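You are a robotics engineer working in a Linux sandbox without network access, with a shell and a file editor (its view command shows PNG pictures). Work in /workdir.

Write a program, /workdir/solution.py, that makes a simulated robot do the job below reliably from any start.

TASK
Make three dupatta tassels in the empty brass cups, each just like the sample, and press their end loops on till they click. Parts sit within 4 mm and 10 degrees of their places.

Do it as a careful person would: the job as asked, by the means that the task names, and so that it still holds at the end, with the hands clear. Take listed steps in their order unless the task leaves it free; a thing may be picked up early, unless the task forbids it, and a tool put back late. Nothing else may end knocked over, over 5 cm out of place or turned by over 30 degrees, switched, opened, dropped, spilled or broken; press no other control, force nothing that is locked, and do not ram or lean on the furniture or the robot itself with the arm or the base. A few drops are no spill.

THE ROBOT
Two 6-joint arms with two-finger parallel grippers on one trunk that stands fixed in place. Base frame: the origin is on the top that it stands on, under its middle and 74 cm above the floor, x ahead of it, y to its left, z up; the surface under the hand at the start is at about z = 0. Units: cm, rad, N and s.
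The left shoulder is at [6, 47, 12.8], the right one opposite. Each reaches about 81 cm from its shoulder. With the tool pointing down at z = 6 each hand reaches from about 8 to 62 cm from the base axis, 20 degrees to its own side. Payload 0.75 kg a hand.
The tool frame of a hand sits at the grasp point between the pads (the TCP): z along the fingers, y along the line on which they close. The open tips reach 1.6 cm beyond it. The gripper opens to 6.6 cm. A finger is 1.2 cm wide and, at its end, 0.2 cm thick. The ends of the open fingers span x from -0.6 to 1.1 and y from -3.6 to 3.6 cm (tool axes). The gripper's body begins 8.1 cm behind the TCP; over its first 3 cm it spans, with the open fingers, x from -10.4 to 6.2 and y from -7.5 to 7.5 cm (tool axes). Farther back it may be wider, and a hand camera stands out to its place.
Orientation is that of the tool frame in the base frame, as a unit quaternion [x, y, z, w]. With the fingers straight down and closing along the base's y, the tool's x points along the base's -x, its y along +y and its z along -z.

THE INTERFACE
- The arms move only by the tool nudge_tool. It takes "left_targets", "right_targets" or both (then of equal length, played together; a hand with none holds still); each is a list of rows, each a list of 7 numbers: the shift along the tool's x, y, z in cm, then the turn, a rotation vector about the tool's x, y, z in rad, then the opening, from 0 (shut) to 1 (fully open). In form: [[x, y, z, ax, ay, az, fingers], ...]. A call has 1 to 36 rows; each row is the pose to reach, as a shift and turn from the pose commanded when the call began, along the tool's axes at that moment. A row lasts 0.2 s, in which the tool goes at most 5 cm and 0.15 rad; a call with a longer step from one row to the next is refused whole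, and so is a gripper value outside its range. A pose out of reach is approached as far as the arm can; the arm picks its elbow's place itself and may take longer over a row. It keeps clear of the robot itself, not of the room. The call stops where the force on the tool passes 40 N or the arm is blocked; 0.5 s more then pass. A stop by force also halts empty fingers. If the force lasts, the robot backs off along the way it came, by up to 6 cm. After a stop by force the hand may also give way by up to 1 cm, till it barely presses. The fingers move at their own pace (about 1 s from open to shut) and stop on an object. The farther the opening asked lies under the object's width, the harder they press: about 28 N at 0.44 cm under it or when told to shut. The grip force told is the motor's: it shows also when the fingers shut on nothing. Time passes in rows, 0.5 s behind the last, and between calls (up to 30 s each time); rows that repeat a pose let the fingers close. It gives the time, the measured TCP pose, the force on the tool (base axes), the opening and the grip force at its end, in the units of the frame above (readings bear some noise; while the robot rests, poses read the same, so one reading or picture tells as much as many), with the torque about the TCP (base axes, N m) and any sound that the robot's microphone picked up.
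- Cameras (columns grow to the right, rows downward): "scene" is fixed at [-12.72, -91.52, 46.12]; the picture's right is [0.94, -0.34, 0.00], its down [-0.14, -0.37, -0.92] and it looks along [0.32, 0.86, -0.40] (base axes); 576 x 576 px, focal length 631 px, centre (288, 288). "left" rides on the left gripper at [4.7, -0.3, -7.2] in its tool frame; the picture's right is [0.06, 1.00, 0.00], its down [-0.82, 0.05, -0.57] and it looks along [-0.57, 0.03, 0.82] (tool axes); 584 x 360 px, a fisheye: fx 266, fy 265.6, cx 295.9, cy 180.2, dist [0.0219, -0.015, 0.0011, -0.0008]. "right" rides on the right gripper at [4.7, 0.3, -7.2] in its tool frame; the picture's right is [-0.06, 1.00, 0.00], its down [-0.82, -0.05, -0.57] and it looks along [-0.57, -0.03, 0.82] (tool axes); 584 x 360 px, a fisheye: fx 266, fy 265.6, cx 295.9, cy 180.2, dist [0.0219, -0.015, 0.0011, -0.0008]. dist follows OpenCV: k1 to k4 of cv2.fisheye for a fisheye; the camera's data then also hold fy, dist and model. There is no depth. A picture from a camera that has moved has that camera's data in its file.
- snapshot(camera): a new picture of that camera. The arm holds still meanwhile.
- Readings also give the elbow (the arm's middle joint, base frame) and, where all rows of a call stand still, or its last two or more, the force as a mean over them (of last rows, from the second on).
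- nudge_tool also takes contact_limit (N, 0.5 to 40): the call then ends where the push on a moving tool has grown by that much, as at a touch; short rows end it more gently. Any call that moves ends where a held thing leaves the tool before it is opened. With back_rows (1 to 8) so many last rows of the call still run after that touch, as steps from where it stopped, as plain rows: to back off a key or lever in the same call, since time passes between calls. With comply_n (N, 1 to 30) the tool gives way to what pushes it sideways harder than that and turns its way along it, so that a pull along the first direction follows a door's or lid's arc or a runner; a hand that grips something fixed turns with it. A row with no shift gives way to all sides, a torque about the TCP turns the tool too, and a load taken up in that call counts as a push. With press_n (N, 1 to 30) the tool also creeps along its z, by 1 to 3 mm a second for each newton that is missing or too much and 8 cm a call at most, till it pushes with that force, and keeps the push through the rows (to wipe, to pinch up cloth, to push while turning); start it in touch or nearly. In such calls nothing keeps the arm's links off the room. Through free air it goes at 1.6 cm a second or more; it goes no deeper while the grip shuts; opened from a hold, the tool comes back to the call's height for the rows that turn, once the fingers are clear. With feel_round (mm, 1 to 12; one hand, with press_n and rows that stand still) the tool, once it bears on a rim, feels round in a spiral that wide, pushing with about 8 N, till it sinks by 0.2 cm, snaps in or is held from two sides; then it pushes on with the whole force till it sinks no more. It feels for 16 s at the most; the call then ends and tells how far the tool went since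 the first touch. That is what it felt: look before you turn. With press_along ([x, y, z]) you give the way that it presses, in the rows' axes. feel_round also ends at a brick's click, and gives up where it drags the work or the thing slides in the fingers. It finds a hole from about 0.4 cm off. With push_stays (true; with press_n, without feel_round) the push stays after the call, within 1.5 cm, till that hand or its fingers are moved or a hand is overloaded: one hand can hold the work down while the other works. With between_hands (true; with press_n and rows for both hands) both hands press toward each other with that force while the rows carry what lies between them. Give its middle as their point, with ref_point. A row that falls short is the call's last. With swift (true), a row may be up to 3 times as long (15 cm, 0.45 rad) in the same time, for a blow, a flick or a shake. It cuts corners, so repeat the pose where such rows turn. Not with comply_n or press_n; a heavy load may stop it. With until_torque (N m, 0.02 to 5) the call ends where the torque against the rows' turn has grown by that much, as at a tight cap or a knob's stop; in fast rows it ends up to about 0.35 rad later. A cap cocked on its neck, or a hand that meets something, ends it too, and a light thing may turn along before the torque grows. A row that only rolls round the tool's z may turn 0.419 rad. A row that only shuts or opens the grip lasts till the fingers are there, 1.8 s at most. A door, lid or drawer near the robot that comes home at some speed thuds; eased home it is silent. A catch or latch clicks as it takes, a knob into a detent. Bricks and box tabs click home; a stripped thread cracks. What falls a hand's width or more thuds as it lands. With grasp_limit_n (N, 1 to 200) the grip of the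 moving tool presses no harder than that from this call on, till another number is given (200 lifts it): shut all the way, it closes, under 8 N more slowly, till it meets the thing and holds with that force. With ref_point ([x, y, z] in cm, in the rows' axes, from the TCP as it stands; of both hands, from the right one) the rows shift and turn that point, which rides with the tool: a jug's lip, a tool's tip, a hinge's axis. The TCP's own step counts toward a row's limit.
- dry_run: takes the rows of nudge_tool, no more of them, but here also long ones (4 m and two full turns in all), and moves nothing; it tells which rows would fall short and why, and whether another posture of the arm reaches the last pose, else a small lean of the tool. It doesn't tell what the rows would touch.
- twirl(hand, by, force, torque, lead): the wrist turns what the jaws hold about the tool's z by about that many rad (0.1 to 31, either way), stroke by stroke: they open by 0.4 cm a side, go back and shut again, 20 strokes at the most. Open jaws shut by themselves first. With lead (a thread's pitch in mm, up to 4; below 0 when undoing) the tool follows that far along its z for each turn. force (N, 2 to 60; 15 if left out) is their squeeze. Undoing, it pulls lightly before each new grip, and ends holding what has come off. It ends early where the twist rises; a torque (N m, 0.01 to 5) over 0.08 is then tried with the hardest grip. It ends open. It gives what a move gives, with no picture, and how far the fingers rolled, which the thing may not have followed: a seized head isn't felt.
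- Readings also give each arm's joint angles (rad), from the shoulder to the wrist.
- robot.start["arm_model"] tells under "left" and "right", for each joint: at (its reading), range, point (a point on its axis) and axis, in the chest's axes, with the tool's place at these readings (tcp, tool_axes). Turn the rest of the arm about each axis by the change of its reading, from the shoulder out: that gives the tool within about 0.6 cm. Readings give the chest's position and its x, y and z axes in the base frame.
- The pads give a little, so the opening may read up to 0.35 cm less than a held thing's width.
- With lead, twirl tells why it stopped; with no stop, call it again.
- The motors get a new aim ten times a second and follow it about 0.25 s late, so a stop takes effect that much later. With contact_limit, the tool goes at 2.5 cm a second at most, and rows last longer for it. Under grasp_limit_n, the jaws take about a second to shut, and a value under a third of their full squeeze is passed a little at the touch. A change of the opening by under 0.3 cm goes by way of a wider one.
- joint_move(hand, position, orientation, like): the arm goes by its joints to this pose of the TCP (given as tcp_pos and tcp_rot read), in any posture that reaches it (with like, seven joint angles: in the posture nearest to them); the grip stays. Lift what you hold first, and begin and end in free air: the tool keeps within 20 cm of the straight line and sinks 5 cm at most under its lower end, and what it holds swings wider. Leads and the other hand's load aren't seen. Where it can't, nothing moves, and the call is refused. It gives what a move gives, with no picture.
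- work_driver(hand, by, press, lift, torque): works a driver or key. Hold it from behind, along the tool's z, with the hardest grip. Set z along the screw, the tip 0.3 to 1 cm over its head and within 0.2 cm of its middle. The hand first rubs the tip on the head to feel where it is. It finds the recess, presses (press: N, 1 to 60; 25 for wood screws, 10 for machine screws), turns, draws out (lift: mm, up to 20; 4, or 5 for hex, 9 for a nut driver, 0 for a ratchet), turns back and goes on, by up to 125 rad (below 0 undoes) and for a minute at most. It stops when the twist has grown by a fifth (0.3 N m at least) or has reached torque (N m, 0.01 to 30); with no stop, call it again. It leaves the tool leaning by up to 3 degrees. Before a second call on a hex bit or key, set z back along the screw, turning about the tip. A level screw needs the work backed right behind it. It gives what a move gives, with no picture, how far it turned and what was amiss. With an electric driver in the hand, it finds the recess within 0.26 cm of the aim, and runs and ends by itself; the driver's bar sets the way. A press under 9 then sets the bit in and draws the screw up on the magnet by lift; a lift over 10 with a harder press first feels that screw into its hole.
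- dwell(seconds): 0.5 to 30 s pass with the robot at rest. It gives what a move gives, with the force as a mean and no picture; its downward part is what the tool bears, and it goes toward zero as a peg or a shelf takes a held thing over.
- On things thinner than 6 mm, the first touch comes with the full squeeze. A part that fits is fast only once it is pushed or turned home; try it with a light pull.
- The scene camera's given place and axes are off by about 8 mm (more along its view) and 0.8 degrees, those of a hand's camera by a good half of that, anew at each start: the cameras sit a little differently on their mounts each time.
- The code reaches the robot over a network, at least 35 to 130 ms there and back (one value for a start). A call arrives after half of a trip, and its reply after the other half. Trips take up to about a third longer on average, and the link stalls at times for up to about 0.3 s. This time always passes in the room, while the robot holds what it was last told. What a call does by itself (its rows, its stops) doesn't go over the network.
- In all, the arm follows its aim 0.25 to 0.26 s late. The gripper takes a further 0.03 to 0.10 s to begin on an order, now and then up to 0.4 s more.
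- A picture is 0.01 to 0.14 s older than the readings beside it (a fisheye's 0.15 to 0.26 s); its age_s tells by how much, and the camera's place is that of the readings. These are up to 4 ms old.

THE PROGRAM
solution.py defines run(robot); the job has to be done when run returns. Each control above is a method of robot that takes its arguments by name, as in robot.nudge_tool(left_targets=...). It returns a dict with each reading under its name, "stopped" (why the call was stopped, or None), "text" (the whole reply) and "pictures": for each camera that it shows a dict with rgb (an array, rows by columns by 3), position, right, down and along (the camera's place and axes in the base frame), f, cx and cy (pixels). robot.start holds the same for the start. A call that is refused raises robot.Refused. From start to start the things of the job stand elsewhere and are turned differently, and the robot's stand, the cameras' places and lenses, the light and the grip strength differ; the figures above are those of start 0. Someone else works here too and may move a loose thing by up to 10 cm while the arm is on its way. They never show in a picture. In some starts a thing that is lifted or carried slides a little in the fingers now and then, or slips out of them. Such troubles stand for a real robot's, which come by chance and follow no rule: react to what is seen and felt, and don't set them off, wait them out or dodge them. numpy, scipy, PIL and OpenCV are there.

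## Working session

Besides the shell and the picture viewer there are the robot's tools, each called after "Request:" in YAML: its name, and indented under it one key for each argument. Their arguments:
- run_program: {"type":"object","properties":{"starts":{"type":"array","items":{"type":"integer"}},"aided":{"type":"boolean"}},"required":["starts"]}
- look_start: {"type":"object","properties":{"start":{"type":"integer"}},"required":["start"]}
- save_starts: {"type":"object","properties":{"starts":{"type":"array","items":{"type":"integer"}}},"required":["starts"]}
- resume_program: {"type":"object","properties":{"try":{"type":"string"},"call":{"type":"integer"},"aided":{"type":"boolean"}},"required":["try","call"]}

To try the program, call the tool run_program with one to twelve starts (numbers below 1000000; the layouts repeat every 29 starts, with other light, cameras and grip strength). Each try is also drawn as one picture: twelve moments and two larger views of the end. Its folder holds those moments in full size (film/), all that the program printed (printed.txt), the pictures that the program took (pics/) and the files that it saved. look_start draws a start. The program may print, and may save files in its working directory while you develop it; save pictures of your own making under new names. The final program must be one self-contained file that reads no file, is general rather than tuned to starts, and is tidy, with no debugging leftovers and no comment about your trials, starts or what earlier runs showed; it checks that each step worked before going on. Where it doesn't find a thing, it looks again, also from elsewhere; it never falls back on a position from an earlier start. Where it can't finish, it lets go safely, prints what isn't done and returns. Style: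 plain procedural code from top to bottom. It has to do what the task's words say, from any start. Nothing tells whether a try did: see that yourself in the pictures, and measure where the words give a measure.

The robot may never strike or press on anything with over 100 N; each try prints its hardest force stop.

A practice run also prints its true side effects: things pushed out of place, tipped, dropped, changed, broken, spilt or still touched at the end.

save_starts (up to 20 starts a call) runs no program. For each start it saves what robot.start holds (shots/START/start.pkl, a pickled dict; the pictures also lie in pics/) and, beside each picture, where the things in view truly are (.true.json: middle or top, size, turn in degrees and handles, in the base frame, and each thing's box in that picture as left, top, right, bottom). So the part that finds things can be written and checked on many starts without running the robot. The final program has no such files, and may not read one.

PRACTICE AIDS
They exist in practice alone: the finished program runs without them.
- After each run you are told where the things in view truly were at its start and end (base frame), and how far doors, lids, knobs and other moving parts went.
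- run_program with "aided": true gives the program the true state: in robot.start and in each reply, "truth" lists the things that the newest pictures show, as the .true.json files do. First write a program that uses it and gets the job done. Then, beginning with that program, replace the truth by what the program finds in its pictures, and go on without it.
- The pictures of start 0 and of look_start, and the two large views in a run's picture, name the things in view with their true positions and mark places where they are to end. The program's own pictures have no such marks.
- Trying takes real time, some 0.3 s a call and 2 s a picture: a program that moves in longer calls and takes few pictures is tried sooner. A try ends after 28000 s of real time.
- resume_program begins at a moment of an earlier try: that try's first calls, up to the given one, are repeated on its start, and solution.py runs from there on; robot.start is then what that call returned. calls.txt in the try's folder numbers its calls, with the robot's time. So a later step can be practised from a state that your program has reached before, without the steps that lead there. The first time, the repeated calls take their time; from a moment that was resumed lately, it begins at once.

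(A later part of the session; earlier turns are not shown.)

View /workdir/tmp/a.png

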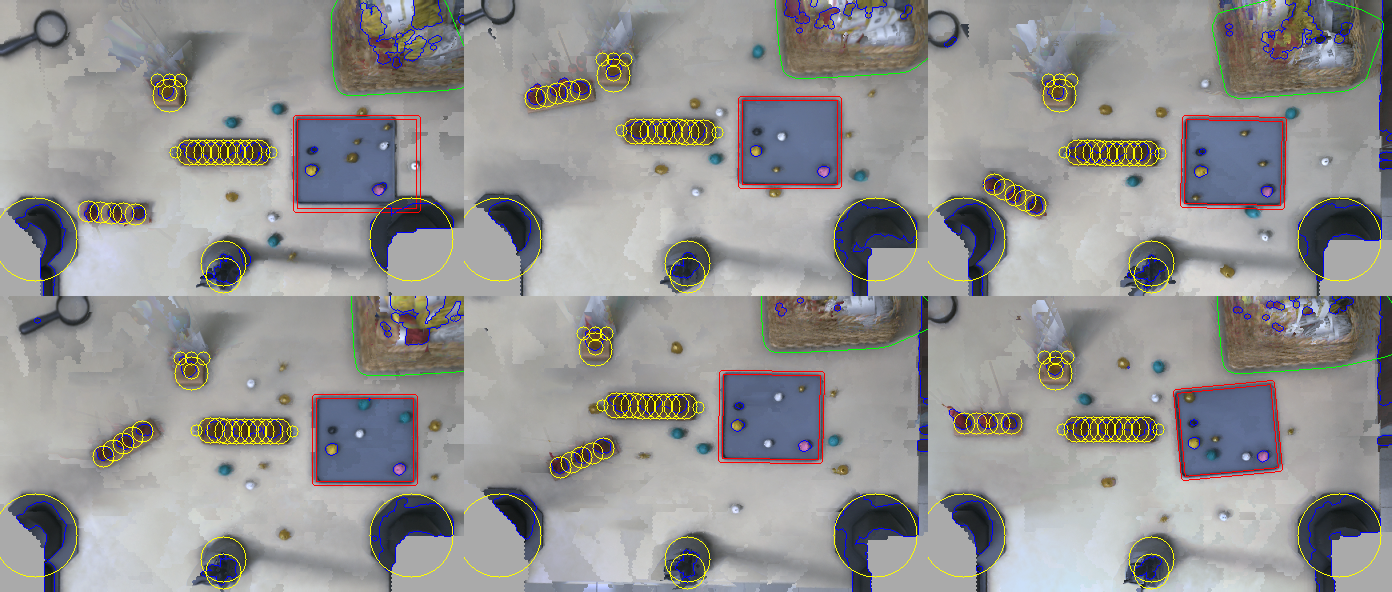

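```bash
cd /workdir; ls; ls src dev; wc -l src/*; cat build.sh; cat src/a_head.py src/b_arm.py
```

```text
build.sh
dev
pics
runs
shots
solution.py
src
start0
tmp
dev:
base.py
core.py
e1.py
e2.py
e3.py
e4.py
kin.py
m1.py
m2.py
m3.py
wrap.py

src:
a_head.py
b_arm.py
c_vision.py
d_map.py
e_plan.py
f_survey.py
g_hands.py
h_job.py
  143 src/a_head.py
  228 src/b_arm.py
  397 src/c_vision.py
  206 src/d_map.py
  160 src/e_plan.py
   52 src/f_survey.py
  263 src/g_hands.py
  179 src/h_job.py
 1628 total
#!/bin/bash
# build.sh [dev main]: with a dev main the program logs; without it is the final file
cd /workdir
if [ -z "$1" ]; then cat src/[a-z]_*.py > solution.py; else cat src/[a-y]_*.py dev/wrap.py $1 > solution.py; fi
python3 -c "import ast;ast.parse(open('solution.py').read())" && wc -l solution.py
"""Make three tassels like the sample: tassel, bell cap, large bead, pearl bead, end loop.

The hand cameras first survey the table. The same pictures calibrate both arms, so that all later
poses are true ones and not merely what the motors read. Every part is then picked, carried and
set on under the eye of the cameras. Lengths are in cm, angles in rad.
"""
import cv2
import numpy as np
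from scipy import ndimage, sparse
from scipy.optimize import linear_sum_assignment
from scipy.sparse.linalg import splu
from scipy.spatial.transform import Rotation

HANDS = ("left", "right")
INWARD = {"left": -1, "right": 1}
JOINTS = [0, 1, 3, 4, 5, 6]
UP = np.array([0.0, 0.0, 1.0])
FULL_OPENING = 6.6
TRAY_FLOOR = 0.4
TABLE = np.array([[-8, -60], [66, 56]])
CELLS = 4
BLOCK_TOP, CUP_FLOOR, CUP_RIM, CUP_SPACING = 1.6, 1.8, 4.0, 7.0
RACK_FLOOR, RACK_SPACING = 0.8, 5.8
PIN_TIP = 12.9
LAYERS = ("tassel", "cap", "bead", "pearl", "loop")
SEAT = {"tassel": CUP_FLOOR, "cap": 8.4, "bead": 10.0, "pearl": 12.3, "loop": 14.05}
TALL = {"tassel": PIN_TIP, "cap": 1.6, "bead": 2.3, "spare": 2.3, "pearl": 1.6, "loop": 2.6, "cup": 2.2}

# Where a part is held and where the fingertips end, both above its foot, and its width there.
HOLD = {"tassel": (5.9, 4.9, 1.95), "cap": (0.4, 0.13, 2.5), "bead": (1.15, 0.3, 2.6), "pearl": (0.8, 0.2, 1.9),
        "loop": (0.65, 0.18, 1.25)}

# Spread of an arm's errors: base shift and lean, joint zeros, shift and turn of the hand.
ERROR_SPREAD = np.r_[0.8, 0.3, 0.3, np.radians([0.3, 0.3, 1.0, 0.5, 0.5, 2.7, 2.2, 2.7]),
                     0.1, 0.1, 0.1, np.radians([0.35, 0.35, 0.35])]
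JOINT_NOISE = np.array([0.7, 0.7, 0.7, 1.0, 1.0, 1.2]) * 1e-3
STIFFNESS = np.array([43, 265, 227, 10, 37, 10]) * 100.0

# A joint trails its aim by its sag and its friction. Both grow with the lever of the weight that it
# carries, which is shared out among elbow, wrist and tool.
CARRIED = np.array([[0, 0, 0], [0.3, 0.35, 0.35], [0, 0.35, 0.35], [0, 0, 0.35], [0, 0, 0.35], [0, 0, 0]])
SAG = np.array([0, 0.58, 0.29, 1.2, 0.65, 0]) * 1e-3
STICK = np.array([2.3, 8, 3, 2, 3.5, 2.5]) * 1e-3
DRAG = np.array([0, 0.28, 0.19, 0, 0, 0]) * 1e-3

# Outline of a fingertip in the tool frame; y counts outward from the finger's pad.
FINGERTIP = np.array([[1.244, 1.107, -0.4], [0.924, 0.007, 1.61], [-0.103, -0.007, 1.56], [-1.007, 0.246, -0.9]])

# Balls (x, y, z, radius) that cover a finger, and the rest of the hand with its cameras.
FINGER_BALLS = np.array([[0.6, 0.0, 1.35, 0.3], [0.1, 0.0, 1.3, 0.3], [0.3, 0.15, 0.5, 0.7], [0.2, 0.5, -0.7, 1.1],
                         [0.1, 1.1, -2.4, 1.5], [0.1, 2.0, -5.2, 2.1]])
HAND_BALLS = np.array([[0, y, -9.0, 2.2] for y in (-5, -2.5, 0, 2.5, 5)]
                      + [[4.7, 0, -7.4, 1.5], [-8.2, 0, -10.8, 2.7], [-4.5, 0, -11.8, 2.4]]
                      + [[0, 0, z, 3.5] for z in (-13, -17, -20)])

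# Upright cylinders (x, y, radius, top): the robot's trunk and bases; the sample with its stand and card.
TRUNK = [[0, 0, 5.8, 12], [-3, 0, 4.5, 60], [6, 47, 10.5, 8], [6, -47, 10.5, 8]]
SAMPLE = [[0.5, 0, 2.0, 17], [0, 0, 4.3, 1.7], [3.8, -2.8, 1.8, 23], [3.8, 0, 1.8, 23], [3.8, 2.8, 1.8, 23]]

# Poses about an arm's base: azimuth, radius, height, swivel, tilt.
HOME = (15, 26, 28, 0, 0)
LOOKOUTS = {
    "right": [(12, 21, 24, 0, -30), (-8, 23, 25, 0, -20), (5, 36, 27, 0, -10), (30, 46, 27, 0, 0), (35, 34, 27, 0, -10),
              (45, 21, 24, 0, -28), (88, 22, 25, 0, -25), (70, 38, 27, 0, -10), (58, 48, 27, 0, 0),
              (60, 50, 26, -35, 25), (50, 44, 22, 35, 25), (45, 30, 18, -35, 20), (45, 30, 18, 35, 20)],
    "left": [HOME, (30, 40, 28, 0, -10), (25, 23, 28, 0, -20), (55, 22, 28, 0, -28), (88, 22, 28, 0, -25),
             (70, 36, 28, 0, -10), (55, 48, 28, 0, 0), (65, 52, 26, -35, 25), (62, 52, 26, 35, 25), (62, 54, 22, 0, 25)],
}
TILTS = np.radians([2, 10, 18, 26, 34, 42])
SWIVELS = np.radians([0, 15, -15, 30, -30, 45, -45, 60, -60, 75, -75, 90, -90, 110, -110])


def ball(radius, height):
    """Profile of a bead with flat ends, as (radius, height) pairs."""
    angle = np.linspace(-1, 1, 13) * np.arcsin(height / 2 / radius)
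    return np.c_[radius * np.cos(angle), height / 2 + radius * np.sin(angle)]


# Profiles of the things, all of which are round about an upright axis.
SHAPE = {
    "bead": ball(1.315, 2.3),
    "spare": ball(1.315, 2.3),
    "pearl": ball(0.96, 1.6),
    "cap": np.array([[1.31, 0], [1.28, 0.3], [1.19, 0.6], [1.05, 0.9], [0.85, 1.2], [0.69, 1.42], [0.52, 1.6]]),
    "loop": np.array([[0.62, 0], [0.62, 1.0], [0.42, 1.3]]),
    "cup": np.array([[1.72, 0], [1.72, 2.2]]),
    "tassel": np.array([[1.25, 0], [1.26, 2.0], [1.16, 3.5], [1.0, 5.9], [0.9, 6.25], [0.62, 6.5]]),
}

# Heights at which the true outline is not that of the profile: the loop's ring, the tassel's neck.
UNSEEN = {"loop": (1.0, 99), "tassel": (4.0, 5.7)}
RING_HEIGHT, RING_RADIUS, RING_WIRE = 1.9, 0.57, 0.13

# Weights on red, green and blue, each relative to the table's, that make a thing stand out.
GOLD = (0.0, 1.0, -1.0)
TINT = {"bead": (-1.0, 1.0, 0.0), "cap": GOLD, "loop": GOLD, "spare": GOLD, "tassel": (1.0, -1.0, 0.0)}

ARM = {}
VIEWS = []
MARKS = []
STACKS = []
WORLD = {}


class Trouble(Exception):
    """A step did not work."""


# ---------------------------------------------------------------- geometry

def unit(v):
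    return v / np.linalg.norm(v, axis=-1, keepdims=True)


def length(v):
    return np.linalg.norm(v, axis=-1)


def turn(vector):
    return cv2.Rodrigues(np.asarray(vector, float))[0]


def turn_of(matrix):
    return Rotation.from_matrix(matrix).as_rotvec()


def axes_of(*columns):
    return Rotation.from_matrix(np.array(columns, float).T).as_matrix()


def wrap(angle):
    return (angle + np.pi) % (2 * np.pi) - np.pi


def level(heading):
    return np.array([np.cos(heading), np.sin(heading), 0.0])


def attitude(heading, tilt):
    """Tool axes with the fingers leaning from straight down toward the heading."""
    return turn(UP * heading) @ turn([0, np.pi - tilt, 0])


# ---------------------------------------------------------------- arms

def load_arm(hand, start):
    model, picture = start["arm_model"][hand], start["pictures"][hand]
    chest = UP * start["chest position"][2]
    position = np.array(start[hand + "_tcp_pos"], float)
    axes = Rotation.from_quat(start[hand + "_tcp_rot"]).as_matrix()
    ARM[hand] = {
        "axis": unit(np.array(model["axis"], float)[JOINTS]), "point": np.array(model["point"])[JOINTS] + chest,
        "at": np.array(model["at"])[JOINTS], "range": np.array(model["range"])[JOINTS],
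        "tcp": np.array(model["tcp"]) + chest, "axes": axes_of(*model["tool_axes"]),
        "errors": np.zeros(len(ERROR_SPREAD)), "order": (position, axes), "grip": 1.0,
        "way": np.ones(6), "wander": np.zeros(6), "load": None, "heard": "",
        "lens": {key: picture[key] for key in ("f", "fy", "cx", "cy", "dist")},
        "mount": (axes.T @ (picture["position"] - position),
                  axes.T @ axes_of(picture["right"], picture["down"], picture["along"])),
    }
    points = np.vstack([ARM[hand]["point"][[1, 2, 4]], ARM[hand]["tcp"]])
    ARM[hand]["links"] = length(np.diff(points, axis=0))
    take_reading(hand, start)
    ARM[hand]["aim"] = ARM[hand]["q"]


def chain(hand, q, true=True):
    """Tool position and axes, and each joint's axis and place: as they truly are, or as read."""
    arm = ARM[hand]
    errors = arm["errors"] * true
    axes = turn([errors[3], errors[4], 0])
    shift = arm["point"][0] - axes @ arm["point"][0] + errors[:3]
    joint_axes, joint_points = [], []
    for axis, point, angle in zip(arm["axis"], arm["point"], q - arm["at"] + errors[5:11]):
        joint_axes.append(axes @ axis)
        joint_points.append(axes @ point + shift)
        axes = axes @ turn(axis * angle)
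        shift = joint_points[-1] - axes @ point
    tool = axes @ arm["axes"]
    position = axes @ arm["tcp"] + shift + tool @ errors[11:14]
    return position, tool @ turn(errors[14:]), np.array(joint_axes), np.array(joint_points)


def take_reading(hand, reply):
    """Note the joint angles, made finer by the tool's position, which has more digits."""
    arm = ARM[hand]
    q = np.array(reply[hand + "_joint angles"], float)[JOINTS]
    position, _, axes, points = chain(hand, q, true=False)
    rates = np.cross(axes, position - points).T
    miss = np.array(reply[hand + "_tcp_pos"]) - position
    arm["q"] = q + rates.T @ np.linalg.solve(rates @ rates.T + 400 * np.eye(3), miss)
    arm["width"] = reply[hand + "_grip_width"]
    arm["heard"] += str(reply.get("heard", ""))


def pose(hand):
    return chain(hand, ARM[hand]["q"])[:2]


def tool_point(hand, point):
    position, axes = pose(hand)
    return position + axes @ point


def bearing(hand, position):
    """Direction and distance of a place from the arm's base."""
    offset = position[:2] - ARM[hand]["point"][0, :2]
    return np.arctan2(offset[1], offset[0]), length(offset)


def solve(hand, position, axes, q=None):
    """Joint angles that truly reach a pose, or None."""
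    arm = ARM[hand]
    wrist = position - arm["links"][2] * axes[:, 2]
    if length(wrist - arm["point"][1]) > arm["links"][:2].sum() + 1:
        return None
    if q is None:
        direction = bearing(hand, wrist)[0]
        roll = wrap(direction - np.arctan2(-axes[0, 1], axes[1, 1]))
        q = np.array([direction * INWARD[hand], 0.0, 1.8, 0.0, 0.9, roll * INWARD[hand]])
    for _ in range(25):
        here, tool, joint_axes, points = chain(hand, q)
        miss = np.r_[position - here, 20 * cv2.Rodrigues(axes @ tool.T)[0].ravel()]
        if abs(miss).max() < 2e-3:
            inside = (q > arm["range"][:, 0] + 0.06).all() and (q < arm["range"][:, 1] - 0.06).all()
            return q if inside and q[2] > 0.33 and q[4] > 0.15 else None
        rates = np.vstack([np.cross(joint_axes, here - points).T, 20 * joint_axes.T])
        step = np.linalg.solve(rates.T @ rates + 0.02 * np.eye(6), rates.T @ miss)
        q = q + step * min(1, 0.4 / abs(step).max())
    return None


def lag(hand, q, way):
    """How far each joint's aim has to lead it, for it to move that way."""
    position, _, axes, points = chain(hand, q)
    levers = np.cross(axes[:, None], np.array([points[2], points[4], position]) - points[:, None]) @ -UP
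    lever = (levers * CARRIED).sum(1)
    return way * (STICK + DRAG * abs(lever)) - SAG * lever


def drive(hand, goals, settle=2, **options):
    """Run through joint goals, one a row. What a short move shows of the lag is used for the next."""
    arm = ARM[hand]
    before = last = arm["q"]
    aim, aims = arm["aim"], []
    for goal in goals:
        moving = abs(goal - last) > 5e-4
        arm["way"] = np.where(moving, np.sign(goal - last), arm["way"])
        wander = arm["wander"] * np.exp(-abs(goal - before).max() / 0.3)
        aim = np.where(moving, goal + lag(hand, goal, arm["way"]) + wander, aim)
        last = np.where(moving, goal, last)
        aims.append(aim)
    reply = send(hand, aims + [aim] * settle, **options)
    wander = np.clip(arm["aim"] - arm["q"] - lag(hand, arm["q"], arm["way"]), -0.018, 0.018)
    arm["wander"] = np.where(last != before, wander, arm["wander"])
    return reply


def send(hand, aims, **options):
    """Command joint aims as rows of tool poses."""
    arm = ARM[hand]
    poses, waiting = [(arm["aim"], *arm["order"])], aims[::-1]
    while waiting:
        position, axes = chain(hand, waiting[-1], true=False)[:2]
        if length(position - poses[-1][1]) > 4.9 or length(turn_of(axes @ poses[-1][2].T)) > 0.147:
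            waiting.append((waiting[-1] + poses[-1][0]) / 2)
        else:
            poses.append((waiting.pop(), position, axes))
    for first in range(1, len(poses), 36):
        batch = poses[first:first + 36]
        origin, axes = arm["order"]
        rows = [np.r_[axes.T @ (p - origin), turn_of(axes.T @ r), arm["grip"]].tolist() for _, p, r in batch]
        reply = WORLD["robot"].nudge_tool(**{hand + "_targets": rows}, **options)
        take_reading(hand, reply)
        arm["aim"], arm["order"] = batch[-1][0], batch[-1][1:]
        if reply["stopped"]:
            arm["aim"], arm["order"] = arm["q"], chain(hand, arm["q"], true=False)[:2]
            raise Trouble(f"the {hand} hand was stopped: {reply['stopped']}")
    return reply


def eased(count):
    t = np.linspace(0, 1, count + 1)[1:]
    return 0.4 * t + 0.6 * t * t * (3 - 2 * t)


def slide(hand, position, axes, pace=1.2, **options):
    """Move the tool along a straight line, `pace` cm a row."""
    here, tool = pose(hand)
    twist, goals = turn_of(axes @ tool.T), [ARM[hand]["q"]]
    for t in eased(int(max(length(position - here) / pace, length(twist) / 0.08)) + 1):
        goals.append(solve(hand, here + t * (position - here), turn(t * twist) @ tool, goals[-1]))
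        if goals[-1] is None:
            raise Trouble(f"the {hand} hand cannot reach {np.round(position, 1)}")
    return drive(hand, goals[1:], **options)


def joint_path(hand, stops, pace):
    """Joint goals from stop to stop, about `pace` cm a row."""
    poses = [chain(hand, q)[:2] for q in stops]
    spans = [max(length(b[0] - a[0]), 30 * length(turn_of(b[1] @ a[1].T)), 25 * abs(qb - qa).max(), 1e-3)
             for a, b, qa, qb in zip(poses, poses[1:], stops, stops[1:])]
    run = np.r_[0, np.cumsum(spans)]
    spots = eased(int(1.25 * run[-1] / pace) + 1) * run[-1]
    return np.stack([np.interp(spots, run, column) for column in np.transpose(stops)], -1)


def creep(hand, point, place, axes):
    """One short step that brings a point of the tool toward a place.

    Shoulder and elbow have much play, so they are not turned back: the wrist makes up for them."""
    arm = ARM[hand]
    position, tool, joint_axes, points = chain(hand, arm["q"])
    here = position + tool @ point
    miss = np.r_[place - here, 3 * turn_of(axes @ tool.T)]
    rates = np.vstack([np.cross(joint_axes, here - points).T, 3 * joint_axes.T])
    ease = np.array([1.0, 1.0, 1.5, 4.0, 4.0, 4.0])
    for _ in range(2):
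        eased_rates = rates * ease
        step = ease * np.linalg.solve(eased_rates.T @ eased_rates + 10 * np.eye(6), eased_rates.T @ miss)
        ease[1:3] *= np.where((step * arm["way"] < 0) & (abs(step) < 0.004), 0.02, 1)[1:3]
    return drive(hand, [arm["q"] + step], settle=1)


def sink(hand, point, place, axes, step=0.3, within=0.08):
    """Lower a point of the tool to a place in short steps. Gives False if something holds it up."""
    owed = 0.0
    for _ in range(40):
        here = tool_point(hand, point)
        drop = min(here[2] - place[2], step)
        if drop < within:
            return True
        creep(hand, point, np.r_[place[:2], here[2] - drop], axes)
        owed = max(0.8 * owed + drop - (here - tool_point(hand, point))[2], 0)
        note("   sink", tool_point(hand, point) - place, round(owed, 2))
        if owed > 0.45:
            break
    return False


def centre(hand, point, place, axes, within=0.06):
    """Take out what is left of a point's sideways error."""
    for _ in range(4):
        here = tool_point(hand, point)
        if length((here - place)[:2]) < within:
            return
        creep(hand, point, np.r_[place[:2], here[2] - 0.03], axes)
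        note("   centre", tool_point(hand, point) - place)


def grip(hand, width, rows=1):
    """Set the opening in cm; 0 shuts the fingers with their full force."""
    ARM[hand]["grip"] = float(np.clip(width / FULL_OPENING, 0, 1))
    return send(hand, [ARM[hand]["aim"]] * rows)


def renew_order(hand):
    """Order the arm's pose outright, so that the pose from which rows count is known."""
    arm = ARM[hand]
    position, axes = arm["order"]
    take_reading(hand, WORLD["robot"].joint_move(
        hand=hand, position=position.tolist(), orientation=Rotation.from_matrix(axes).as_quat().tolist(),
        like=np.insert(arm["q"], 2, 0).tolist()))


def post(hand, azimuth, radius, height, swivel=0, tilt=0):
    """A pose given about the arm's base, with angles in degrees counted toward the other arm."""
    position = ARM[hand]["point"][0] * [1, 1, 0] + radius * level(INWARD[hand] * np.radians(azimuth)) + UP * height
    return position, attitude(INWARD[hand] * np.radians(azimuth + swivel), np.radians(tilt))
```

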